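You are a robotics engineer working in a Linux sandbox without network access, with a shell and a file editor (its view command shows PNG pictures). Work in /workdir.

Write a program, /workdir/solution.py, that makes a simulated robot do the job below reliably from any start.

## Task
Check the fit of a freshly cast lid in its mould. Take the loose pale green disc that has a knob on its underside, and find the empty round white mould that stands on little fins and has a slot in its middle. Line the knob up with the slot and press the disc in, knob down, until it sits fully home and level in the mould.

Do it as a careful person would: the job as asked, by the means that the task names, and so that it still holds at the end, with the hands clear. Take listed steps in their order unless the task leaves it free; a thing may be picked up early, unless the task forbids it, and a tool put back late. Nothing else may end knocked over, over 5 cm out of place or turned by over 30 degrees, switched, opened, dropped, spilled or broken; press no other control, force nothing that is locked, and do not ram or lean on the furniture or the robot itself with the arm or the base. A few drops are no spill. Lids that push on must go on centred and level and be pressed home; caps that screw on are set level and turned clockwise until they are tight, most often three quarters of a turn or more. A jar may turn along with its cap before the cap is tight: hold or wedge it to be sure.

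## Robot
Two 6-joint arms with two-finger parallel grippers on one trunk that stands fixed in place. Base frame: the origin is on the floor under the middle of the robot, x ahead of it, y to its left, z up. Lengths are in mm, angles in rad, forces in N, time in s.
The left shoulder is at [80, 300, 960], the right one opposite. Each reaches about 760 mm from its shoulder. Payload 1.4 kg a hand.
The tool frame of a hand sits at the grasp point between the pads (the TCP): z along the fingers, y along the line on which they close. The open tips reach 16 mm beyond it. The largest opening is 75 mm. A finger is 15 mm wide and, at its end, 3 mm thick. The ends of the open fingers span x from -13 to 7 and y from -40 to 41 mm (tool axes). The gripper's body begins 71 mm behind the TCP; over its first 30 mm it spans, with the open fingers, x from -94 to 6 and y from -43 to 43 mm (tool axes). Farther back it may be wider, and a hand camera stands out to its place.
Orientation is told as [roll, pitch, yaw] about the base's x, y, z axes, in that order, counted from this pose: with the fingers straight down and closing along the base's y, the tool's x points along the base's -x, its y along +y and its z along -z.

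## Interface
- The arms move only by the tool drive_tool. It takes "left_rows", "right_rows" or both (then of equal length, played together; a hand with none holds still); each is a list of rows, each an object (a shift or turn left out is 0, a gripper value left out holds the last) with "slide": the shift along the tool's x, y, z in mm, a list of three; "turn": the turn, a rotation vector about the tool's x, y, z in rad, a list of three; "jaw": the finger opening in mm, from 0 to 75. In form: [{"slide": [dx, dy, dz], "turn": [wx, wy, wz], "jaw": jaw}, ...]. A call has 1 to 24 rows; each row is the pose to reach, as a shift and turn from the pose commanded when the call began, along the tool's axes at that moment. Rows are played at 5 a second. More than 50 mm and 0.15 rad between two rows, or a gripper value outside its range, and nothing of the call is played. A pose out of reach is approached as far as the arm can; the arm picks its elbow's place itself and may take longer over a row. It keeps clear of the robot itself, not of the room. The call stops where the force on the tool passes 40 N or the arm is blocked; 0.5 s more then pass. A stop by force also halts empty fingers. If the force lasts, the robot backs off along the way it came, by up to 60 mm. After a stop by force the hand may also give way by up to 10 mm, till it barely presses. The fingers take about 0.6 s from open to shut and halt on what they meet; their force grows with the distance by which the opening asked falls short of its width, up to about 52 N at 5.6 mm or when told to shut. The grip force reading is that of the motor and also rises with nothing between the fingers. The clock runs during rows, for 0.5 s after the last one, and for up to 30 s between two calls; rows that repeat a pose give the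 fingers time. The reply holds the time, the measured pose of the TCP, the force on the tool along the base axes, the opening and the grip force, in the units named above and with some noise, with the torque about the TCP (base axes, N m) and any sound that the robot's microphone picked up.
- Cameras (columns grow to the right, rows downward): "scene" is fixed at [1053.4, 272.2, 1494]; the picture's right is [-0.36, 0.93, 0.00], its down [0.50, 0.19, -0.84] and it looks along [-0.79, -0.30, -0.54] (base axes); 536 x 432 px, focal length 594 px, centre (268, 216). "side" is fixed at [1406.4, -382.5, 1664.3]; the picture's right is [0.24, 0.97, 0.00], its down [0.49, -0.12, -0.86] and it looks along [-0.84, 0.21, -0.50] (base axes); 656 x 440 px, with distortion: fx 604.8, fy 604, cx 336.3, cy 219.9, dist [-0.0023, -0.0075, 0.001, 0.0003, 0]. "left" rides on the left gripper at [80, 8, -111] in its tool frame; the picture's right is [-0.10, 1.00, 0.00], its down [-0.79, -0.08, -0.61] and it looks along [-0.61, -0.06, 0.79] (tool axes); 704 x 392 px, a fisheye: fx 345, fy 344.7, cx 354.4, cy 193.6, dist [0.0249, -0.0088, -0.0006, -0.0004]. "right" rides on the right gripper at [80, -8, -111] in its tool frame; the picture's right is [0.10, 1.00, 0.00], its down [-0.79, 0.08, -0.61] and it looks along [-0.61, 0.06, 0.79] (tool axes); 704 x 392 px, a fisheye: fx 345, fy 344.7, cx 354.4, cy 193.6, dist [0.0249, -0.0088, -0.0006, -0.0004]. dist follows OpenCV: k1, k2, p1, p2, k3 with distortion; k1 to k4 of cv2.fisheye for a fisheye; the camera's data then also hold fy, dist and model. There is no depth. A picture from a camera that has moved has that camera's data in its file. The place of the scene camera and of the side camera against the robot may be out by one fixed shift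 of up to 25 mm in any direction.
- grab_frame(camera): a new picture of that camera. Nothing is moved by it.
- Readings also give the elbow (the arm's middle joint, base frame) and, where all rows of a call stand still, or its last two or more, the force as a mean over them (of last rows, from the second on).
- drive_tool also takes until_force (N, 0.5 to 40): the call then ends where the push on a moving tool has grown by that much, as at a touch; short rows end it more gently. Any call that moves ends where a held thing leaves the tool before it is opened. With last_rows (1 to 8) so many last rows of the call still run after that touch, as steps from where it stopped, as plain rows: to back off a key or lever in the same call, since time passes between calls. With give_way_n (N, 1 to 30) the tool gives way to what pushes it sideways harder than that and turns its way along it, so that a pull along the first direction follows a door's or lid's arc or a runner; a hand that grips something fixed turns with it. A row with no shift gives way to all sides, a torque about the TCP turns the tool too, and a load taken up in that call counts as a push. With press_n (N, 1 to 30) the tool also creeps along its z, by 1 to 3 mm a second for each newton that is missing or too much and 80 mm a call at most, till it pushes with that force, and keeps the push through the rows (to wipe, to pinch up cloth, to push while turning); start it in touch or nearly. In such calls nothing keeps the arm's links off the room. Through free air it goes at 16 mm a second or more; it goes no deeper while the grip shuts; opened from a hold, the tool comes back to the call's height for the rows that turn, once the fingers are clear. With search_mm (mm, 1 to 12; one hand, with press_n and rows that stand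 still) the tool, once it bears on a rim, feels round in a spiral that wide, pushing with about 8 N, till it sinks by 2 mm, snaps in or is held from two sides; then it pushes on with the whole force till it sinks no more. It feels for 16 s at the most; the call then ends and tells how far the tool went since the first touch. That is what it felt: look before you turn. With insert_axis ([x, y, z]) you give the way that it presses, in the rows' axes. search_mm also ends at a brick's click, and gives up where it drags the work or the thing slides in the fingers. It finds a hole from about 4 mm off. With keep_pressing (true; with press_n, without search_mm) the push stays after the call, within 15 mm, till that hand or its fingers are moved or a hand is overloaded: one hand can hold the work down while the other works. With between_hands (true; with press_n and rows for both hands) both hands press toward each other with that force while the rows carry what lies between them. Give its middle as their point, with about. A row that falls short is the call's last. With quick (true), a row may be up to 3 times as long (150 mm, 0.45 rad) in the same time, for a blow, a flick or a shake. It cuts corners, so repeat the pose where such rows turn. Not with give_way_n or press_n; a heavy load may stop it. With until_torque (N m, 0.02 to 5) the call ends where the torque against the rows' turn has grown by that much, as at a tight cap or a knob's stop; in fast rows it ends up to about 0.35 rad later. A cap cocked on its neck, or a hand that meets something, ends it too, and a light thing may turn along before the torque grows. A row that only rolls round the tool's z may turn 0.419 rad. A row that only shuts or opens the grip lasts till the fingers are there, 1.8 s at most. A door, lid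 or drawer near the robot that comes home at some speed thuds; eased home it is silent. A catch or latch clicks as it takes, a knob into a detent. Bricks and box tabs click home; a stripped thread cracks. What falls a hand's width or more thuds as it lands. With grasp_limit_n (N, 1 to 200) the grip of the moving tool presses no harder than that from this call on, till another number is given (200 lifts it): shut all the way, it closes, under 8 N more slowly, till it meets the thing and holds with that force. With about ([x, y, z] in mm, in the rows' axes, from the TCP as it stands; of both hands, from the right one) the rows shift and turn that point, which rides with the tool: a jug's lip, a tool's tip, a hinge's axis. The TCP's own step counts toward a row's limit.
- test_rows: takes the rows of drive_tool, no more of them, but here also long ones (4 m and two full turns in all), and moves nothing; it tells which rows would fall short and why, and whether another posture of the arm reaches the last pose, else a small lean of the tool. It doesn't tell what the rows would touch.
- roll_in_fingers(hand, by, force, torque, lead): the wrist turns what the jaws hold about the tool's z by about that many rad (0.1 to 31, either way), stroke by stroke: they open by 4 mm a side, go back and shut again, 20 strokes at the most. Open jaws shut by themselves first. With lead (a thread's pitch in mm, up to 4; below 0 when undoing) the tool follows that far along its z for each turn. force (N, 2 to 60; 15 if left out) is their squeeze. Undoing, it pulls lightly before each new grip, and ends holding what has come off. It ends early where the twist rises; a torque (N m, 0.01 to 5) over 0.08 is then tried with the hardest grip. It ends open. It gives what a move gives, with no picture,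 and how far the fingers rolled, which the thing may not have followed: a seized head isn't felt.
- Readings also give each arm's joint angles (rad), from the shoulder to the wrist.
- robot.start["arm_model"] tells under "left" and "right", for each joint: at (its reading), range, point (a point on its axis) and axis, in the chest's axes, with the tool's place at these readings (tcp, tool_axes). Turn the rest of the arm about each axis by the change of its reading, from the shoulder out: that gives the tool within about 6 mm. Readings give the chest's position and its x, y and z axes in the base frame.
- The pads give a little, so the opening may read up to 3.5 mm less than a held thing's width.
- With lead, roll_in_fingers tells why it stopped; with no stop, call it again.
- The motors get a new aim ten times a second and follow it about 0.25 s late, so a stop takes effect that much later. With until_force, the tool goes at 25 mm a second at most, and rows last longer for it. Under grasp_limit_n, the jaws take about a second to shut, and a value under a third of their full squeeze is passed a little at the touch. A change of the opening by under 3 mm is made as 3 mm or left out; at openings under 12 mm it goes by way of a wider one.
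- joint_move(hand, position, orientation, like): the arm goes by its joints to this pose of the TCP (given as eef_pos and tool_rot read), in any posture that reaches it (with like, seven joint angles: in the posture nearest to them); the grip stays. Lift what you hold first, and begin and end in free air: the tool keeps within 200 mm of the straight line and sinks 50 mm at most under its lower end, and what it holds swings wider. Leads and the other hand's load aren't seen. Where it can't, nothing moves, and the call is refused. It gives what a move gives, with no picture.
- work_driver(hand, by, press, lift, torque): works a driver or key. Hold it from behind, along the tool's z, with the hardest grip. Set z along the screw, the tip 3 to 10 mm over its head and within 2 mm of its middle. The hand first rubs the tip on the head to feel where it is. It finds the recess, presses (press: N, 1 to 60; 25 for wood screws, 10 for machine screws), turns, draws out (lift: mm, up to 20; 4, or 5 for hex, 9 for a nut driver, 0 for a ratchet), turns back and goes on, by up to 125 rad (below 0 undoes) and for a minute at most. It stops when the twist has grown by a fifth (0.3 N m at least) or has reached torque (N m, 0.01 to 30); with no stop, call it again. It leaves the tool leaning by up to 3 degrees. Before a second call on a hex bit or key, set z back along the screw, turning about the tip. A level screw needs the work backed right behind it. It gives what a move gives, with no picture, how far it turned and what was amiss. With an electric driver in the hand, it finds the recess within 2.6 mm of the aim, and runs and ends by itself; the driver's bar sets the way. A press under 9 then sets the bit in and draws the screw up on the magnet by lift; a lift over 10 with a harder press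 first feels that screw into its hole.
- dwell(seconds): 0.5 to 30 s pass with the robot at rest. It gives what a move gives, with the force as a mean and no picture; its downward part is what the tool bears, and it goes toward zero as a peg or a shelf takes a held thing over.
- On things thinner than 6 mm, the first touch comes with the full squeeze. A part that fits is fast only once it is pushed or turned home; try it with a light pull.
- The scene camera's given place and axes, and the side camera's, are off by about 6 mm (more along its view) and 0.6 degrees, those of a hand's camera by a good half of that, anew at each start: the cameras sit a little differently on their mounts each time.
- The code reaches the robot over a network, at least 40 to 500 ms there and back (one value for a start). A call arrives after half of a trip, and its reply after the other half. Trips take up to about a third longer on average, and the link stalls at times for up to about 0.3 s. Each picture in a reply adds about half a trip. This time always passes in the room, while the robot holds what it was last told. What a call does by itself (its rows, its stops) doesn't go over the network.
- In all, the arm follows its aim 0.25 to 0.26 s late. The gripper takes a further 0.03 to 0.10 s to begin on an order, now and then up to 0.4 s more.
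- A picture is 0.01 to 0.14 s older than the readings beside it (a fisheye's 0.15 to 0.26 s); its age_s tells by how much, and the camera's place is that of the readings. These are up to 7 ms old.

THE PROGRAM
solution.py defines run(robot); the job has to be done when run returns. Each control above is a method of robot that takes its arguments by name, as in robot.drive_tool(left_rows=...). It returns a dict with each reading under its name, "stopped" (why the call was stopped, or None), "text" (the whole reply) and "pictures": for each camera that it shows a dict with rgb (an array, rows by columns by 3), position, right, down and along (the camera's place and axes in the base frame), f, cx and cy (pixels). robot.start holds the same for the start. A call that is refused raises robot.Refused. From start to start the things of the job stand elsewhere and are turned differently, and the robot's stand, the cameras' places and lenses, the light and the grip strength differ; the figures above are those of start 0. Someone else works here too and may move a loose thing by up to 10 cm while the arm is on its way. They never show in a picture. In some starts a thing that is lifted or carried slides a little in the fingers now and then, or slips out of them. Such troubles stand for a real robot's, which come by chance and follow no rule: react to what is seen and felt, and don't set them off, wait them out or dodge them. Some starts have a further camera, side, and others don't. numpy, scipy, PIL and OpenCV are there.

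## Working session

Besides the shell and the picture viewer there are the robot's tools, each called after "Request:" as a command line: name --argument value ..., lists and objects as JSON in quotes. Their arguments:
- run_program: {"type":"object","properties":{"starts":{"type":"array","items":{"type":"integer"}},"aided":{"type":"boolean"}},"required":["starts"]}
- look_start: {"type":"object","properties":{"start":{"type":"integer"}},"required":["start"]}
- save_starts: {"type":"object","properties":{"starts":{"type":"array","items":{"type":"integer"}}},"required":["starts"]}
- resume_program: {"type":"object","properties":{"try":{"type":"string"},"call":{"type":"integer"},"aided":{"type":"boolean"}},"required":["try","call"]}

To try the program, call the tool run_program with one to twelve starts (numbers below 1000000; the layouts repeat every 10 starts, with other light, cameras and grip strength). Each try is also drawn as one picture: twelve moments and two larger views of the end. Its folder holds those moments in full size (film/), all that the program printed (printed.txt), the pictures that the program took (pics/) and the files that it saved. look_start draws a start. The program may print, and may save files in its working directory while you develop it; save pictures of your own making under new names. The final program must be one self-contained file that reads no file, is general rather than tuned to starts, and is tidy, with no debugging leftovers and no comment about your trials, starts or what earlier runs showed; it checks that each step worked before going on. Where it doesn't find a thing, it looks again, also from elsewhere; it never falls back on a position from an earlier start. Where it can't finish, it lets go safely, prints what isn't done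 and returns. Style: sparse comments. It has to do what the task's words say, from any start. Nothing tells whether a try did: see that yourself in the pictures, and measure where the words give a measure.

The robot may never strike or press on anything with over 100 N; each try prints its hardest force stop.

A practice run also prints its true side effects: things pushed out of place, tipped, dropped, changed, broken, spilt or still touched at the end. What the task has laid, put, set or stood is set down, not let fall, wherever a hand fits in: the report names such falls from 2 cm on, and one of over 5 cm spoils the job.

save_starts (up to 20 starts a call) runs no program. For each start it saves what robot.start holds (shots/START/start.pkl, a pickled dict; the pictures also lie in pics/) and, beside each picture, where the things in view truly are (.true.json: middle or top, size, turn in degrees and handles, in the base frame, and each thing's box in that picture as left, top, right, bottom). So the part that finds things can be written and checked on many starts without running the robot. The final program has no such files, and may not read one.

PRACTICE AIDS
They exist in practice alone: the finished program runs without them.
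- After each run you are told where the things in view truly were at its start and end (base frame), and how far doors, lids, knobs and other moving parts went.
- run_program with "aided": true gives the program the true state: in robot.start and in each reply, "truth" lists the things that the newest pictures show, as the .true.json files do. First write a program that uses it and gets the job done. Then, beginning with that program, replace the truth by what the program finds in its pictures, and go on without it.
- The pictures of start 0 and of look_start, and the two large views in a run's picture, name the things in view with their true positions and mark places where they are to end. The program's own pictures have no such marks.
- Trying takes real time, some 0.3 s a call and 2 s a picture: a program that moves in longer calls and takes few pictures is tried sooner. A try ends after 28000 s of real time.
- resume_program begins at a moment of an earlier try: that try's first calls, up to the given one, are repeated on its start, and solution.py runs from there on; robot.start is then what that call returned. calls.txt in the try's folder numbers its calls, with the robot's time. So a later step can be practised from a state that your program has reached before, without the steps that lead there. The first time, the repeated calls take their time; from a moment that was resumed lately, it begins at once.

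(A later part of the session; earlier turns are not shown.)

```bash
cd /workdir; cat > base.py <<'E'
import numpy as np,pickle,cv2
from scipy.spatial.transform import Rotation as Rot
np.set_printoptions(precision=2,suppress=True,linewidth=200)
R0=np.diag([-1.,1,-1])
def rv(v): return Rot.from_rotvec(v).as_matrix()
def lg(R): return Rot.from_matrix(R).as_rotvec()
def rpy(a): return Rot.from_euler('xyz',a).as_matrix()@R0
def tool(psi,tau): return rv([0,0,np.radians(psi)])@rv([0,-np.radians(tau),0])@R0
LOG=[]
def truth(r,name):
    for t in r.get('truth',[]):
        if t['name']==name: return t
class Hand:
    def __init__(s,robot,side):
        s.robot=robot;s.side=side;s.r=robot.start
        s.p=np.array(s.r[side+'_eef_pos']);s.R=rpy(s.r[side+'_tool_rot'])
    def go(s,p,R=None,jaw=None,step=35,turn=.12,hold=1,tag='',**kw):
        p=np.array(p,float);R=s.R if R is None else R
        d=s.R.T@(p-s.p);w=lg(s.R.T@R)
        n=max(1,int(np.ceil(max(np.linalg.norm(d)/step,np.linalg.norm(w)/turn))))
        if n+hold>24:
            s.go(s.p+(p-s.p)/2,s.R@rv(w/2),jaw,step,turn,0,tag,**kw); return s.go(p,R,jaw,step,turn,hold,tag,**kw)
        rows=[dict(slide=(d*min(1,(i+1)/n)).tolist(),turn=(w*min(1,(i+1)/n)).tolist()) for i in range(n+hold)]
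        if jaw is not None:
            for x in rows: x['jaw']=jaw
        r=s.robot.drive_tool(**{s.side+'_rows':rows},**kw)
        s.p,s.R,s.r=p,R,r
        m=np.array(r[s.side+'_eef_pos']);Rm=rpy(r[s.side+'_tool_rot'])
        print(len(LOG),tag,s.side,'t',r['time'],'cmd',p,'err',m-p,np.degrees(lg(Rm@R.T)),'F',r[s.side+'_wrist_force'],'w',r[s.side+'_gripper_width'],r[s.side+'_finger_force'],r['stopped'],list(r.get('pictures',{})))
        LOG.append(dict(tag=tag,side=s.side,p=p,R=R,r=r))
        return r
    def snap(s,cam=None,tag=''):
        r=s.robot.grab_frame(camera=cam or s.side)
        LOG.append(dict(tag=tag,side=s.side,p=s.p,R=s.R,r=r)); return r
def save(): pickle.dump(LOG,open('log.pkl','wb'))
E
cat > e1.py <<'E'
def run(robot):
    D=truth(robot.start,'knobbed disc casting');M=truth(robot.start,'small finned lid mould')
    d=np.array(D['centre'])+[0,0,11];m=np.array(M['centre'])+[0,0,18]
    h=Hand(robot,'right')
    try:
        r=h.go(d+[-60,-20,110],tool(20,30));print(r['text']);print(r.keys())
        r=h.snap();print(r['text']);print(r.keys())
        for psi,tau,back,up in [(20,30,50,10),(20,45,50,10),(20,55,50,15),(60,55,50,15),(-20,55,50,15)]:
            R=tool(psi,tau);h.go(d-R[:,2]*back+[0,0,up],R,hold=3);h.snap()
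        h.go(d+[-60,-20,110],tool(20,45))
        for psi,tau,back,up in [(32,50,60,60),(32,50,20,40),(0,55,20,30)]:
            R=tool(psi,tau);h.go(m-R[:,2]*back+[0,0,up],R,hold=3);h.snap()
        h.snap('side');h.snap('scene')
        for j in (69,40,0):
            h.go(h.p,jaw=j,hold=3);h.snap()
    finally: save()
E
cat base.py e1.py > solution.py
```

```text
(no output)
```

Request:
run_program --starts '[0]' --aided true

```text
start 0: the program ran to its end; ended at 30 s after 27 calls; force stops 0; side effects: none; picture: runs/002_start0/film.png
truly, at the start (base frame, mm): knobbed disc casting middle [475.0, -160.0, 913.0], turned 179.0 degrees; mould knob small top [546.0, 5.0, 930.0], turned 124.0 degrees; ink pad middle [649.0, 305.0, 907.0], turned -90.0 degrees; mould drawer middle [553.0, 190.0, 775.0], slid to 0.0 (shut 0.0, open 360.0); thank-you card middle [655.0, 175.0, 900.0], turned -96.0 degrees; small finned lid mould middle [546.0, 5.0, 917.0], turned 124.0 degrees; gift box lid middle [675.0, 460.0, 910.0], turned -87.0 degrees; finishing drawer middle [553.0, -390.0, 775.0], slid to 0.0 (shut 0.0, open 360.0); ink pad lid middle [722.0, 305.0, 903.0], turned to 180.0 degrees (shut 0.0, open 180.0)
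truly, at the end (base frame, mm): knobbed disc casting middle [445.0, -96.0, 913.0], turned 179.0 degrees; mould knob small top [546.0, 5.0, 930.0], turned 124.0 degrees; small finned lid mould middle [546.0, 5.0, 917.0], turned 124.0 degrees; small flat lid mould middle [723.0, 20.0, 905.0], turned -90.0 degrees; thank-you card middle [655.0, 175.0, 900.0], turned -96.0 degrees; flat pot lid middle [718.0, -95.0, 903.0], turned -90.0 degrees; mould drawer middle [553.0, 190.0, 775.0], slid to 0.0 (shut 0.0, open 360.0); small candle middle [788.0, 97.0, 933.0], turned 10.0 degrees; flat disc casting middle [752.0, -209.0, 912.0], turned -90.0 degrees; large flat lid mould middle [752.0, -209.0, 907.0], turned -90.0 degrees; ink pad middle [649.0, 305.0, 907.0], turned -90.0 degrees; large candle middle [871.0, -4.0, 937.0], turned -75.0 degrees; ink pad lid middle [722.0, 305.0, 903.0], turned to 180.0 degrees (shut 0.0, open 180.0); first pin of the small stand middle [883.0, 91.0, 919.0], slid to 0.0 (shut -10.0, open 15.0); wick bar middle [895.0, 134.0, 987.0], turned -91.0 degrees; wooden wick middle [895.0, 134.0, 984.0], turned -91.0 degrees
truly, parts that move: mould drawer slides from 0 (shut) to 360 (open) mm: 0 at the start, 0 to 0 on the way, 0 at the end; finishing drawer slides from 0 (shut) to 360 (open) mm: 0 at the start, 0 to 0 on the way, 0 at the end; ink pad lid turns from 0 (shut) to 180 (open) degrees: 180 at the start, 180 to 180 on the way, 180 at the end; first pin of the small stand slides from -10 (shut) to 15 (open) mm: 0 at the start, 0 to 0 on the way, 0 at the end
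_pos: [411.0, -181.1, 1033.9]
right_tool_rot: [0.007, -0.515, 0.347]
right_wrist_force: [-4.1, -1.2, -3.2]
right_moment: [-0.02, 0.03, 0.08]
right_gripper_width: 74.9
right_finger_force: 0.0
right_joint angles: [0.319, 0.082, 0.0, 1.562, 0.983, 1.55, -0.024]
right_elbow: [100.0, -286.9, 1222.9]
right joints allow a turn about the tool's z of: [2.094, -2.094]
chest position: [0.0, -0.1, 960.1]
chest axes: [[1.0, 0.0, 0.0], [0.0, 1.0, 0.0], [0.0, 0.0, 1.0]]
dict_keys(['stopped', 'text', 'time', 'left_eef_pos', 'left_tool_rot', 'left_wrist_force', 'left_moment', 'left_gripper_width', 'left_finger_force', 'left_joint angles', 'left_elbow', 'right_eef_pos', 'right_tool_rot', 'right_wrist_force', 'right_moment', 'right_gripper_width', 'right_finger_force', 'right_joint angles', 'right_elbow', "right joints allow a turn about the tool's z of", 'chest position', 'chest axes', 'truth', 'pictures'])
taken
dict_keys(['stopped', 'text', 'taken', 'truth', 'pictures'])
2  right t 4.5 cmd [ 451.51 -168.55  977.3 ] err [-0.81  0.35  5.7 ] [ 0.47 -0.28 -0.09] F [0.1, 0.5, 1.9] w 74.9 0.1 None []
4  right t 6.5 cmd [ 441.78 -172.09  969.36] err [-0.08 -0.01 -1.96] [-0.09  0.72 -0.13] F [2.8, 1.8, 1.5] w 74.9 0.2 None []
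6  right t 8.3 cmd [ 436.51 -174.01  967.68] err [-0.21  0.71 -0.58] [-0.06  0.65 -0.06] F [2.9, 1.5, 0.1] w 74.9 0.0 None []
8  right t 10.8 cmd [ 454.52 -195.47  967.68] err [-1.82  0.97  0.02] [ 0.   -0.12 -0.32] F [-4.5, 1.8, -1.1] w 74.9 0.1 None []
10  right t 14.7 cmd [ 436.51 -145.99  967.68] err [-0.51 -1.31  0.42] [ 0.27 -0.22  0.19] F [-2.1, -2.8, -1.6] w 74.9 0.1 None []
12  right t 17.0 cmd [ 415. -180. 1034.] err [ 0.8  1.3 -3.8] [-0.07  0.43 -0.04] F [-0.8, 2.0, -2.4] w 74.9 0.1 None []
13  right t 19.4 cmd [ 507.02  -19.36 1033.57] err [-3.82 -2.24 -0.37] [ 0.01 -0.02 -0.43] F [-5.0, -3.1, -2.5] w 74.9 0.0 None []
15  right t 21.2 cmd [533.01  -3.12 987.86] err [-3.21 -1.88  1.24] [-0.11  0.04 -0.35] F [-4.5, -2.1, -1.3] w 74.9 0.0 None []
17  right t 23.6 cmd [529.62   5.   976.47] err [-0.12 -1.9   2.93] [ 0.23 -0.18  0.21] F [-3.8, -4.2, -1.0] w 74.9 0.1 None []
21  right t 25.7 cmd [529.62   5.   976.47] err [-0.02 -1.6   3.03] [ 0.29 -0.18  0.31] F [-0.8, -2.2, -0.1] w 69.0 0.0 None []
23  right t 27.5 cmd [529.62   5.   976.47] err [ 0.08 -0.9   3.53] [ 0.33 -0.29 -0.05] F [-2.4, -2.3, -0.5] w 40.2 0.2 None []
25  right t 29.4 cmd [529.62   5.   976.47] err [ 0.58 -0.6   3.93] [ 0.45 -0.52 -0.03] F [-0.3, -0.8, -0.5] w 0.0 39.8 None []
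```

```bash
cd /workdir; ls runs/002_start0 runs/002_start0/pics; cat runs/002_start0/calls.txt | cut -c1-200| head -8; cat > sheet.py <<'E'
import pickle,sys,cv2,numpy as np
from PIL import Image
def sheet(ims,out,cols=3):
    H=max(i.shape[0] for i in ims);W=max(i.shape[1] for i in ims)
    rows=(len(ims)+cols-1)//cols
    M=np.zeros((H*rows,W*cols,3),np.uint8)
    for k,i in enumerate(ims): M[(k//cols)*H:(k//cols)*H+i.shape[0],(k%cols)*W:(k%cols)*W+i.shape[1]]=i
    Image.fromarray(M).save(out)
if __name__=='__main__':
    L=pickle.load(open(sys.argv[1]+'/log.pkl','rb'));ims=[]
    a=int(sys.argv[2]) if len(sys.argv)>2 else 0;b=int(sys.argv[3]) if len(sys.argv)>3 else 999
    for k,e in enumerate(L):
        if a<=k<=b:
          for c,p in e['r'].get('pictures',{}).items():
            im=p['rgb'].copy();cv2.putText(im,f"{k} {c} {e['tag']}",(40,24),0,.7,(255,0,0),2);ims.append(im)
    sheet(ims,'v/sheet.png',3 if len(ims)>4 else 2)
E
python3 sheet.py runs/002_start0
```

```text
runs/002_start0:
calls.txt
film
film.png
log.pkl
pics
printed.txt
solution.py

runs/002_start0/pics:
000_left.json
000_left.png
000_right.json
000_right.png
000_scene.json
000_scene.png
000_side.json
000_side.png
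002_right.json
002_right.png
004_right.json
004_right.png
007_right.json
007_right.png
009_right.json
009_right.png
011_right.json
011_right.png
014_right.json
014_right.png
017_right.json
017_right.png
020_right.json
020_right.png
022_right.json
022_right.png
023_side.json
023_side.png
024_scene.json
024_scene.png
026_right.json
026_right.png
028_right.json
028_right.png
031_right.json
031_right.png
1 2.8 s drive_tool
2 2.9 s grab_frame
3 4.5 s drive_tool
4 4.6 s grab_frame
5 6.5 s drive_tool
6 6.6 s grab_frame
7 8.3 s drive_tool
8 8.4 s grab_frame
```

View /workdir/v/sheet.png

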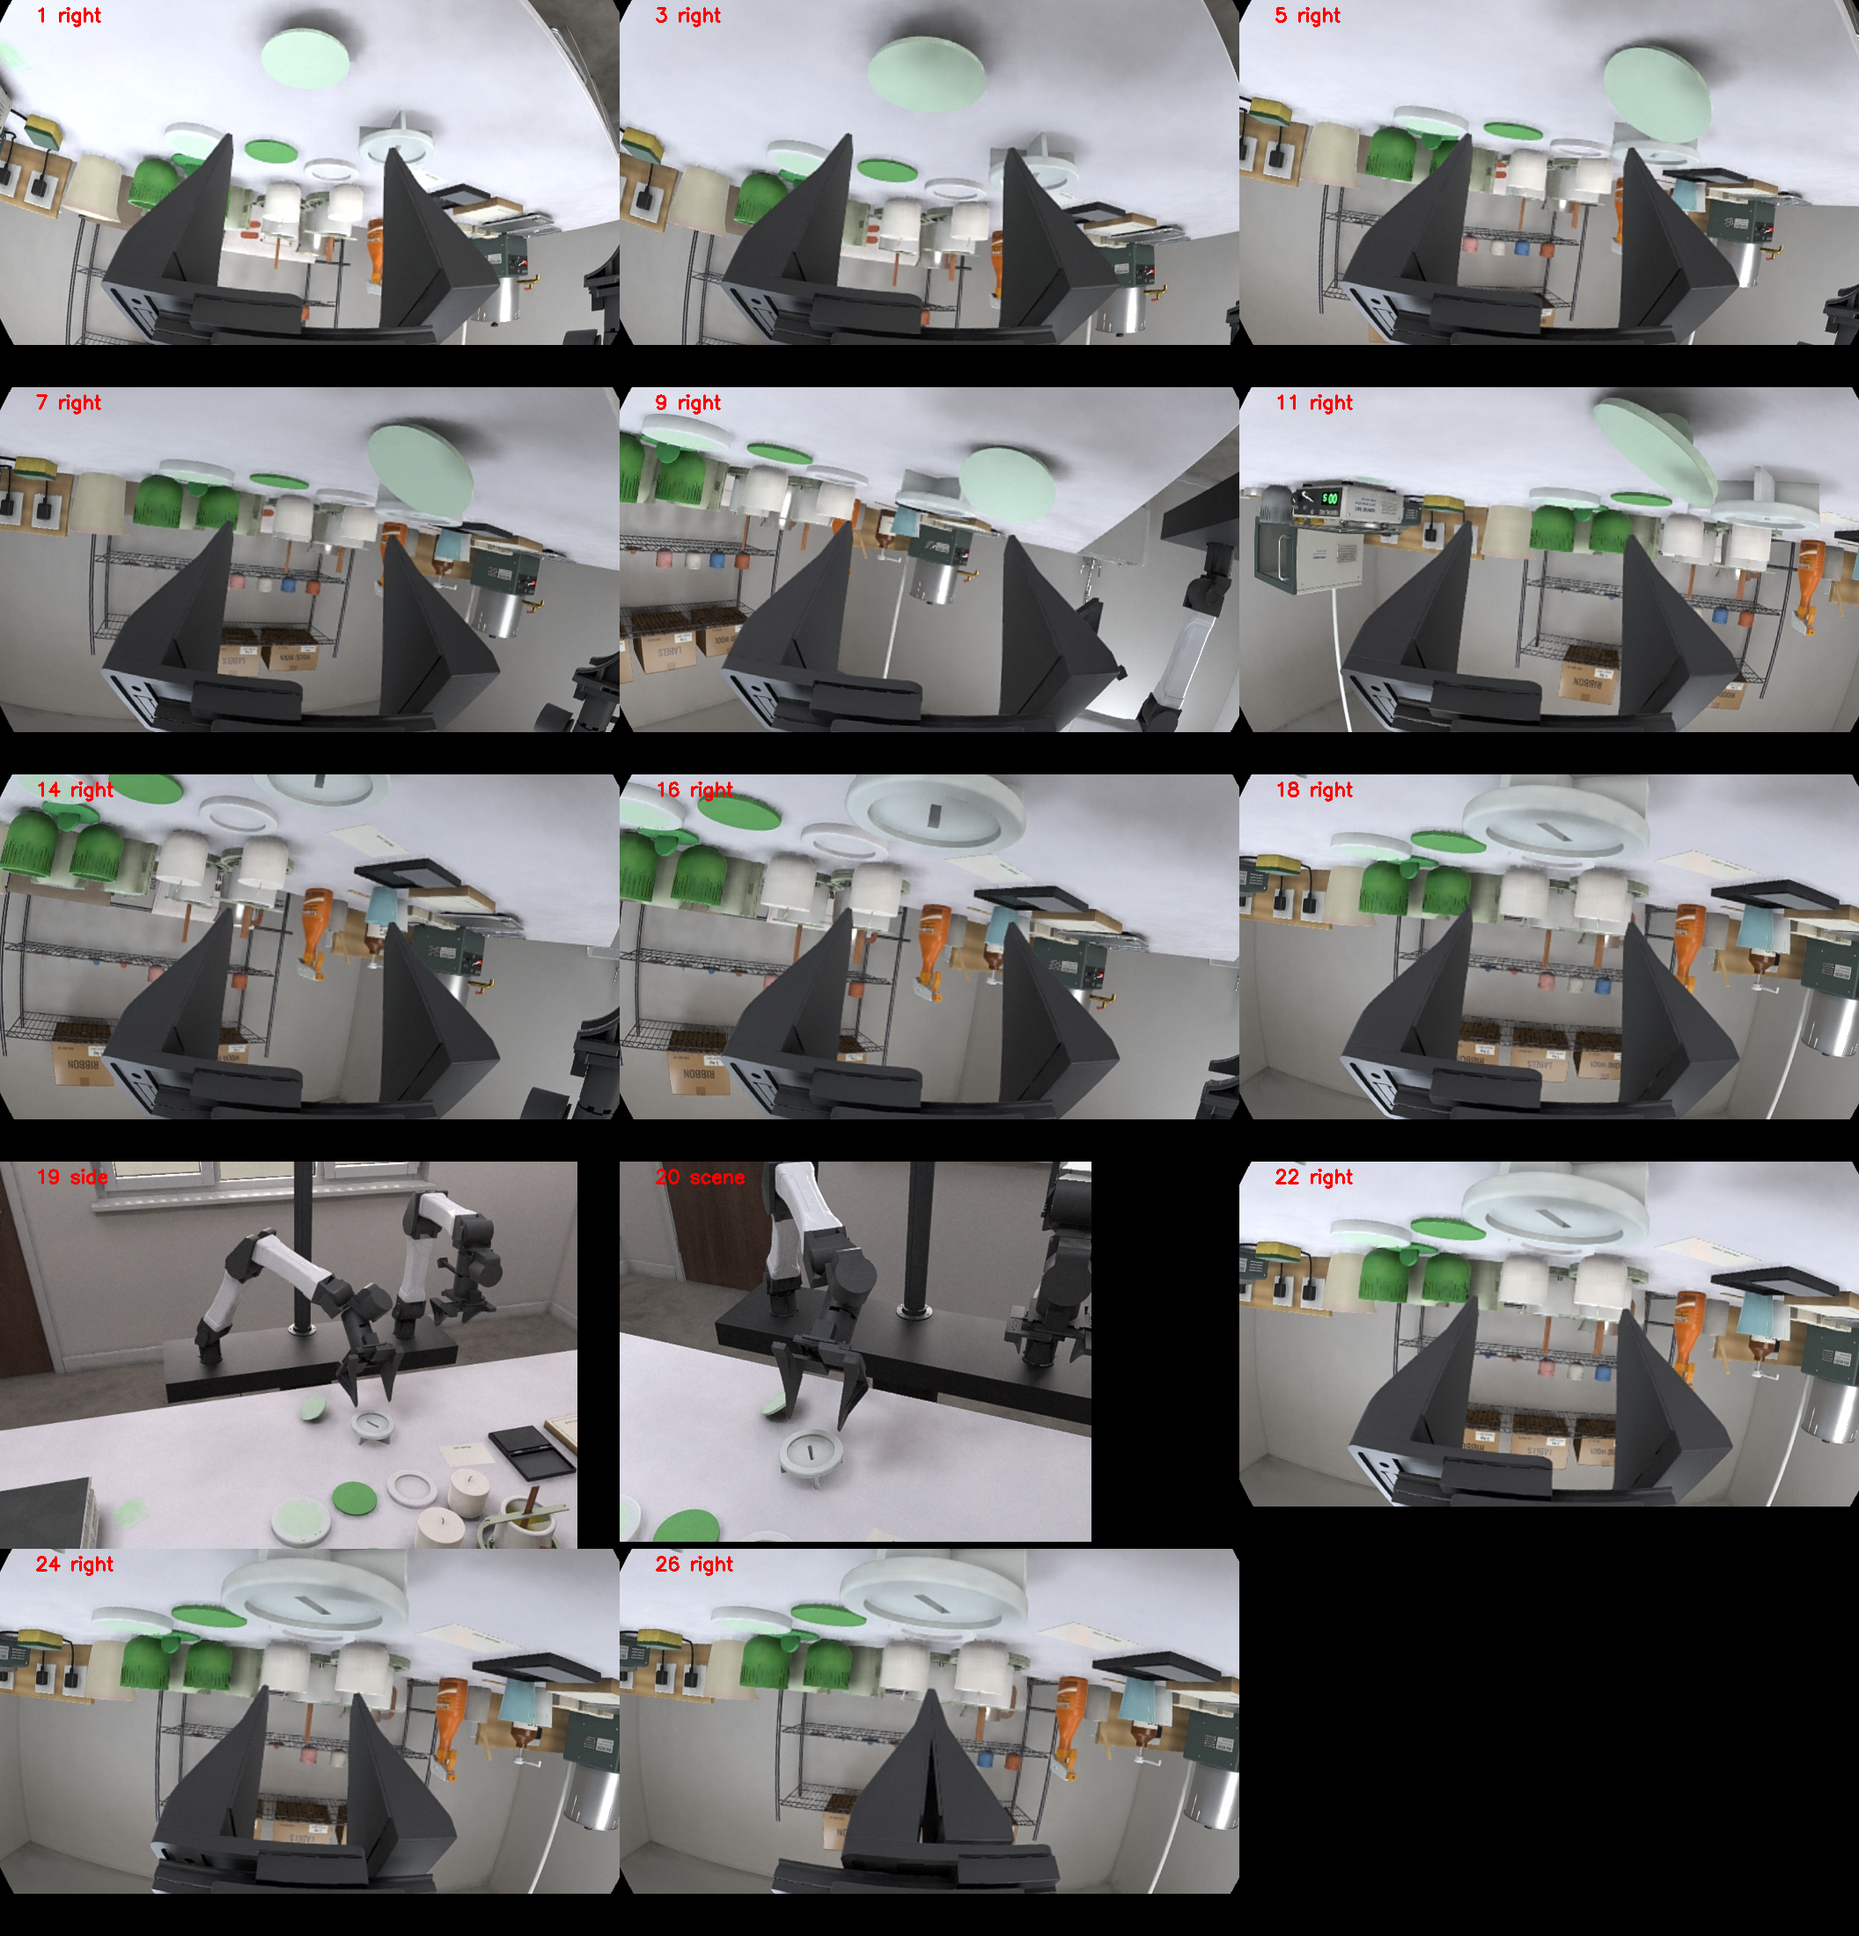

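```bash
cd /workdir; python3 -c "
from base import *
from PIL import Image
L=pickle.load(open('runs/002_start0/log.pkl','rb'))
for k,e in enumerate(L):
    print(k,e['r'].get('time'),truth(e['r'],'knobbed disc casting'))
print(L[1]['r']['pictures']['right'].keys())
ims=[]
for k,(x,y) in [(3,(350,85)),(7,(480,90)),(11,(475,70)),(16,(360,50)),(18,(360,55)),(26,(360,150))]:
    im=L[k]['r']['pictures']['right']['rgb']
    M=np.array([[-3,0,330+3*x],[0,-3,220+3*y]],float)
    ims.append(cv2.warpAffine(im,M,(660,440),flags=cv2.INTER_CUBIC))
from sheet import sheet
sheet(ims,'v/a.png')
"
```

```text
0 2.8 {'name': 'knobbed disc casting', 'centre': [475.0, -160.0, 913.0], 'size': [69.0, 69.0, 26.0], 'yaw': 179.0, 'tilt': 0, 'foot_top_z': [900.0, 926.0]}
1 None {'name': 'knobbed disc casting', 'centre': [475.0, -160.0, 913.0], 'size': [69.0, 69.0, 26.0], 'yaw': 179.0, 'tilt': 0, 'foot_top_z': [900.0, 926.0]}
2 4.5 {'name': 'knobbed disc casting', 'centre': [475.0, -160.0, 913.0], 'size': [69.0, 69.0, 26.0], 'yaw': 179.0, 'tilt': 0, 'foot_top_z': [900.0, 926.0]}
3 None {'name': 'knobbed disc casting', 'centre': [475.0, -160.0, 913.0], 'size': [69.0, 69.0, 26.0], 'yaw': 179.0, 'tilt': 0, 'foot_top_z': [900.0, 926.0]}
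4 6.5 {'name': 'knobbed disc casting', 'centre': [444.0, -96.0, 913.0], 'size': [69.0, 69.0, 26.0], 'yaw': 179.0, 'tilt': 34, 'foot_top_z': [882.0, 943.0]}
5 None {'name': 'knobbed disc casting', 'centre': [445.0, -96.0, 913.0], 'size': [69.0, 69.0, 26.0], 'yaw': 179.0, 'tilt': 34, 'foot_top_z': [882.0, 943.0]}
6 8.3 {'name': 'knobbed disc casting', 'centre': [445.0, -96.0, 913.0], 'size': [69.0, 69.0, 26.0], 'yaw': 179.0, 'tilt': 34, 'foot_top_z': [882.0, 943.0]}
7 None {'name': 'knobbed disc casting', 'centre': [445.0, -96.0, 913.0], 'size': [69.0, 69.0, 26.0], 'yaw': 179.0, 'tilt': 34, 'foot_top_z': [882.0, 943.0]}
8 10.8 {'name': 'knobbed disc casting', 'centre': [445.0, -96.0, 913.0], 'size': [69.0, 69.0, 26.0], 'yaw': 179.0, 'tilt': 34, 'foot_top_z': [882.0, 943.0]}
9 None {'name': 'knobbed disc casting', 'centre': [445.0, -96.0, 913.0], 'size': [69.0, 69.0, 26.0], 'yaw': 179.0, 'tilt': 34, 'foot_top_z': [882.0, 943.0]}
10 14.7 {'name': 'knobbed disc casting', 'centre': [445.0, -96.0, 913.0], 'size': [69.0, 69.0, 26.0], 'yaw': 179.0, 'tilt': 34, 'foot_top_z': [882.0, 943.0]}
11 None {'name': 'knobbed disc casting', 'centre': [445.0, -96.0, 913.0], 'size': [69.0, 69.0, 26.0], 'yaw': 179.0, 'tilt': 34, 'foot_top_z': [882.0, 943.0]}
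12 17.0 {'name': 'knobbed disc casting', 'centre': [445.0, -96.0, 913.0], 'size': [69.0, 69.0, 26.0], 'yaw': 179.0, 'tilt': 34, 'foot_top_z': [882.0, 943.0]}
13 19.4 {'name': 'knobbed disc casting', 'centre': [445.0, -96.0, 913.0], 'size': [69.0, 69.0, 26.0], 'yaw': 179.0, 'tilt': 34, 'foot_top_z': [882.0, 943.0]}
14 None {'name': 'knobbed disc casting', 'centre': [445.0, -96.0, 913.0], 'size': [69.0, 69.0, 26.0], 'yaw': 179.0, 'tilt': 34, 'foot_top_z': [882.0, 943.0]}
15 21.2 {'name': 'knobbed disc casting', 'centre': [445.0, -96.0, 913.0], 'size': [69.0, 69.0, 26.0], 'yaw': 179.0, 'tilt': 34, 'foot_top_z': [882.0, 943.0]}
16 None {'name': 'knobbed disc casting', 'centre': [445.0, -96.0, 913.0], 'size': [69.0, 69.0, 26.0], 'yaw': 179.0, 'tilt': 34, 'foot_top_z': [882.0, 943.0]}
17 23.6 {'name': 'knobbed disc casting', 'centre': [445.0, -96.0, 913.0], 'size': [69.0, 69.0, 26.0], 'yaw': 179.0, 'tilt': 34, 'foot_top_z': [882.0, 943.0]}
18 None {'name': 'knobbed disc casting', 'centre': [445.0, -96.0, 913.0], 'size': [69.0, 69.0, 26.0], 'yaw': 179.0, 'tilt': 34, 'foot_top_z': [882.0, 943.0]}
19 None {'name': 'knobbed disc casting', 'centre': [445.0, -96.0, 913.0], 'size': [69.0, 69.0, 26.0], 'yaw': 179.0, 'tilt': 34, 'foot_top_z': [882.0, 943.0]}
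20 None {'name': 'knobbed disc casting', 'centre': [445.0, -96.0, 913.0], 'size': [69.0, 69.0, 26.0], 'yaw': 179.0, 'tilt': 34, 'foot_top_z': [882.0, 943.0]}
21 25.7 {'name': 'knobbed disc casting', 'centre': [445.0, -96.0, 913.0], 'size': [69.0, 69.0, 26.0], 'yaw': 179.0, 'tilt': 34, 'foot_top_z': [882.0, 943.0]}
22 None {'name': 'knobbed disc casting', 'centre': [445.0, -96.0, 913.0], 'size': [69.0, 69.0, 26.0], 'yaw': 179.0, 'tilt': 34, 'foot_top_z': [882.0, 943.0]}
23 27.5 {'name': 'knobbed disc casting', 'centre': [445.0, -96.0, 913.0], 'size': [69.0, 69.0, 26.0], 'yaw': 179.0, 'tilt': 34, 'foot_top_z': [882.0, 943.0]}
24 None {'name': 'knobbed disc casting', 'centre': [445.0, -96.0, 913.0], 'size': [69.0, 69.0, 26.0], 'yaw': 179.0, 'tilt': 34, 'foot_top_z': [882.0, 943.0]}
25 29.4 {'name': 'knobbed disc casting', 'centre': [445.0, -96.0, 913.0], 'size': [69.0, 69.0, 26.0], 'yaw': 179.0, 'tilt': 34, 'foot_top_z': [882.0, 943.0]}
26 None {'name': 'knobbed disc casting', 'centre': [445.0, -96.0, 913.0], 'size': [69.0, 69.0, 26.0], 'yaw': 179.0, 'tilt': 34, 'foot_top_z': [882.0, 943.0]}
dict_keys(['position', 'right', 'down', 'along', 'f', 'cx', 'cy', 'fy', 'dist', 'model', 'age_s', 'rgb'])
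```

View /workdir/v/a.png

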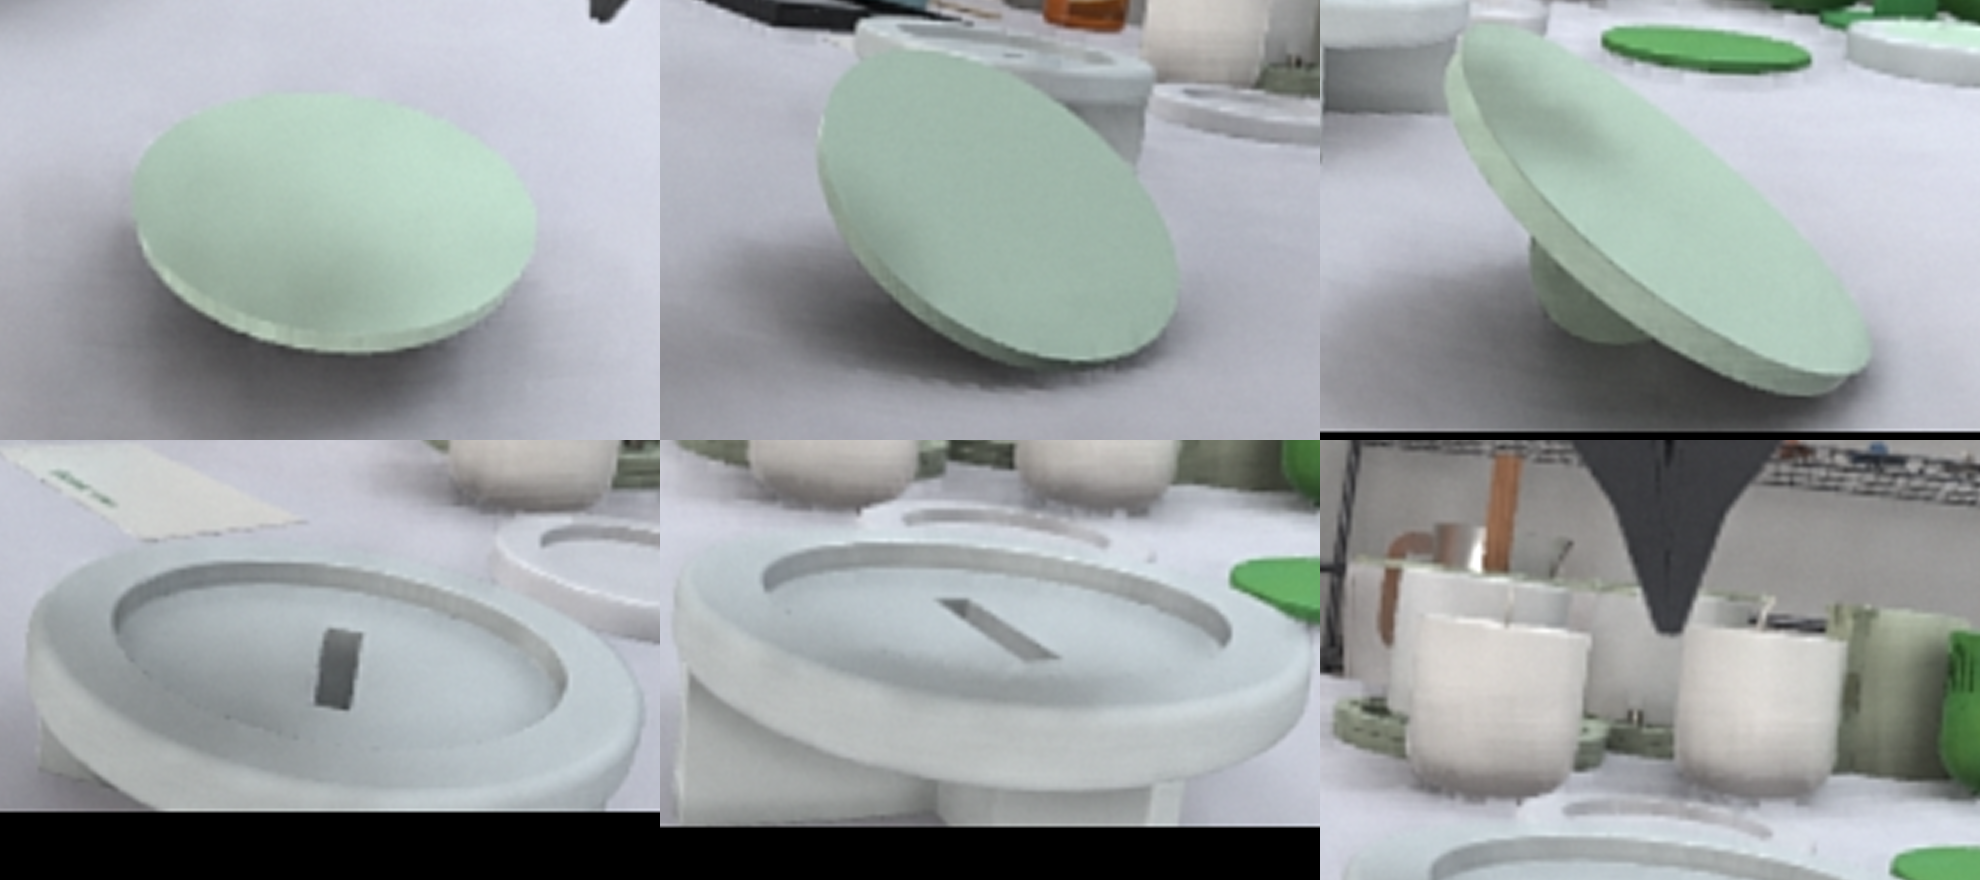

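View /workdir/runs/002_start0/film.png

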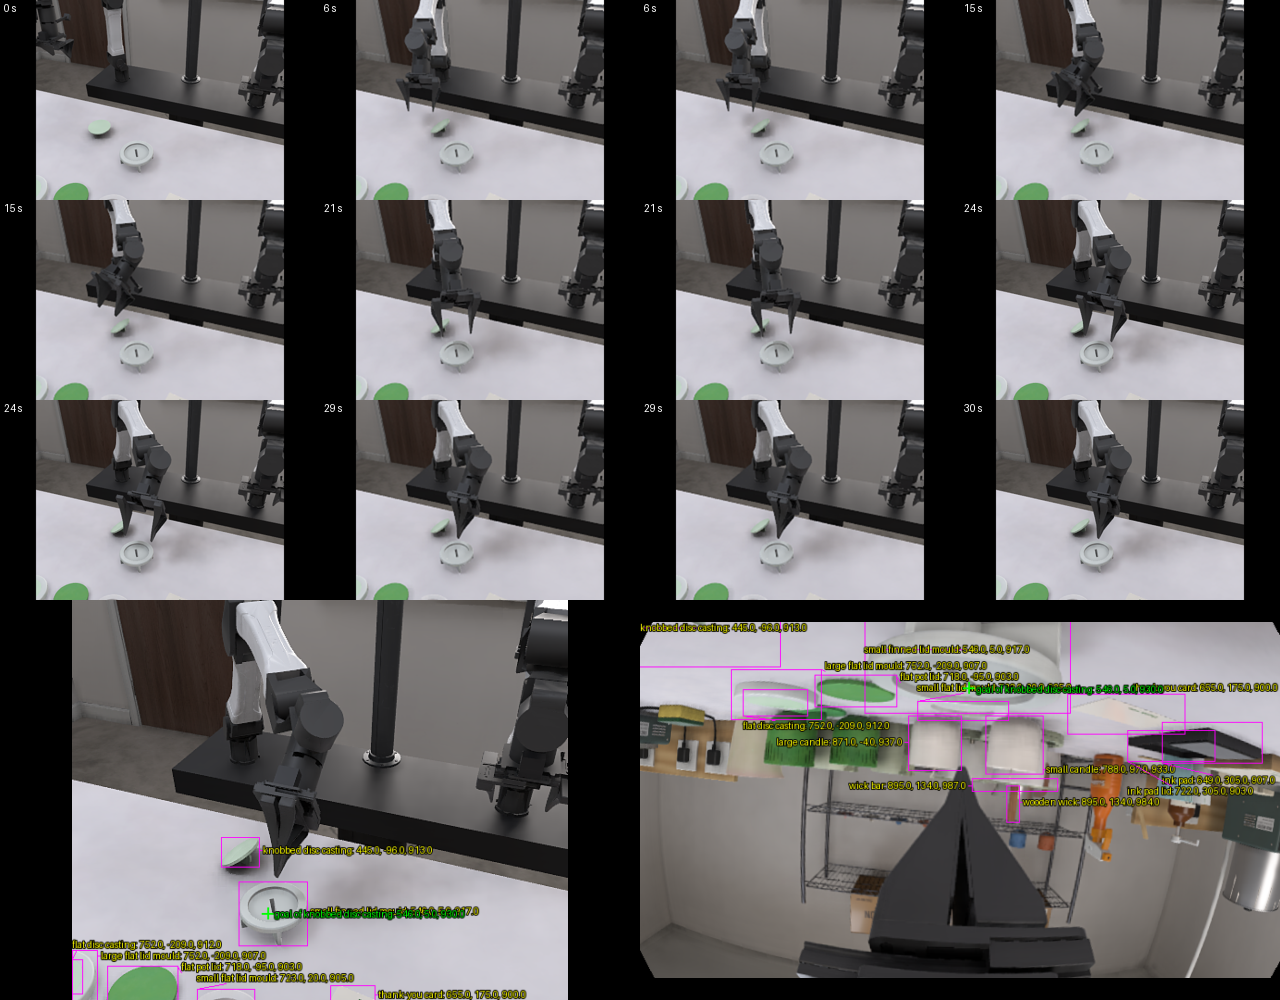

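```bash
cd /workdir; cat > e2.py <<'E'
def run(robot):
    D=truth(robot.start,'knobbed disc casting');M=truth(robot.start,'mould knob small')
    m=np.array(M['top'])+[0,0,5]
    d=np.array(D['centre'])+[0,0,11]
    h=Hand(robot,'right');g=Hand(robot,'left')
    def az(hh,p): return np.degrees(np.arctan2(p[1]-(300 if hh.side=='left' else -300),p[0]-60))
    try:
        for hh in (h,g):
            if hh.p[2]<1000: hh.go([hh.p[0]-30,hh.p[1],1020],tool(0,15))
        a=az(h,d);R=tool(a,35)
        h.go(d-R[:,2]*80+[0,0,40],R,hold=2);r=h.snap()
        R=tool(a,45);h.go(d-R[:,2]*45+[0,0,5],R,hold=2);r=h.snap()
        d=np.array(truth(r,'knobbed disc casting')['centre'])+[0,0,11];a=az(h,d)
        for da,tau,back,up in [(0,50,70,5),(-30,50,70,5),(30,50,70,5),(30,55,70,0),(0,55,70,0),(-30,55,70,0)]:
            R=tool(a+da,tau);h.go(d-np.array([np.cos(np.radians(a+da)),np.sin(np.radians(a+da)),0])*back+[0,0,up+12],R,hold=2);h.snap()
        h.go(h.p+[0,0,80]);h.go([330,-330,1030],tool(0,25))
        a=az(g,m)
        g.go(m+[-60,30,90],tool(a,55));g.snap()
        for da,tau,back,up in [(0,58,60,40),(0,58,20,45),(0,58,15,28)]:
            R=tool(a+da,tau);g.go(m-np.array([np.cos(np.radians(a+da)),np.sin(np.radians(a+da)),0])*back+[0,0,up],R,hold=2);g.snap()
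    finally: save()
E
cat base.py e2.py > solution.py
```

```text
(no output)
```

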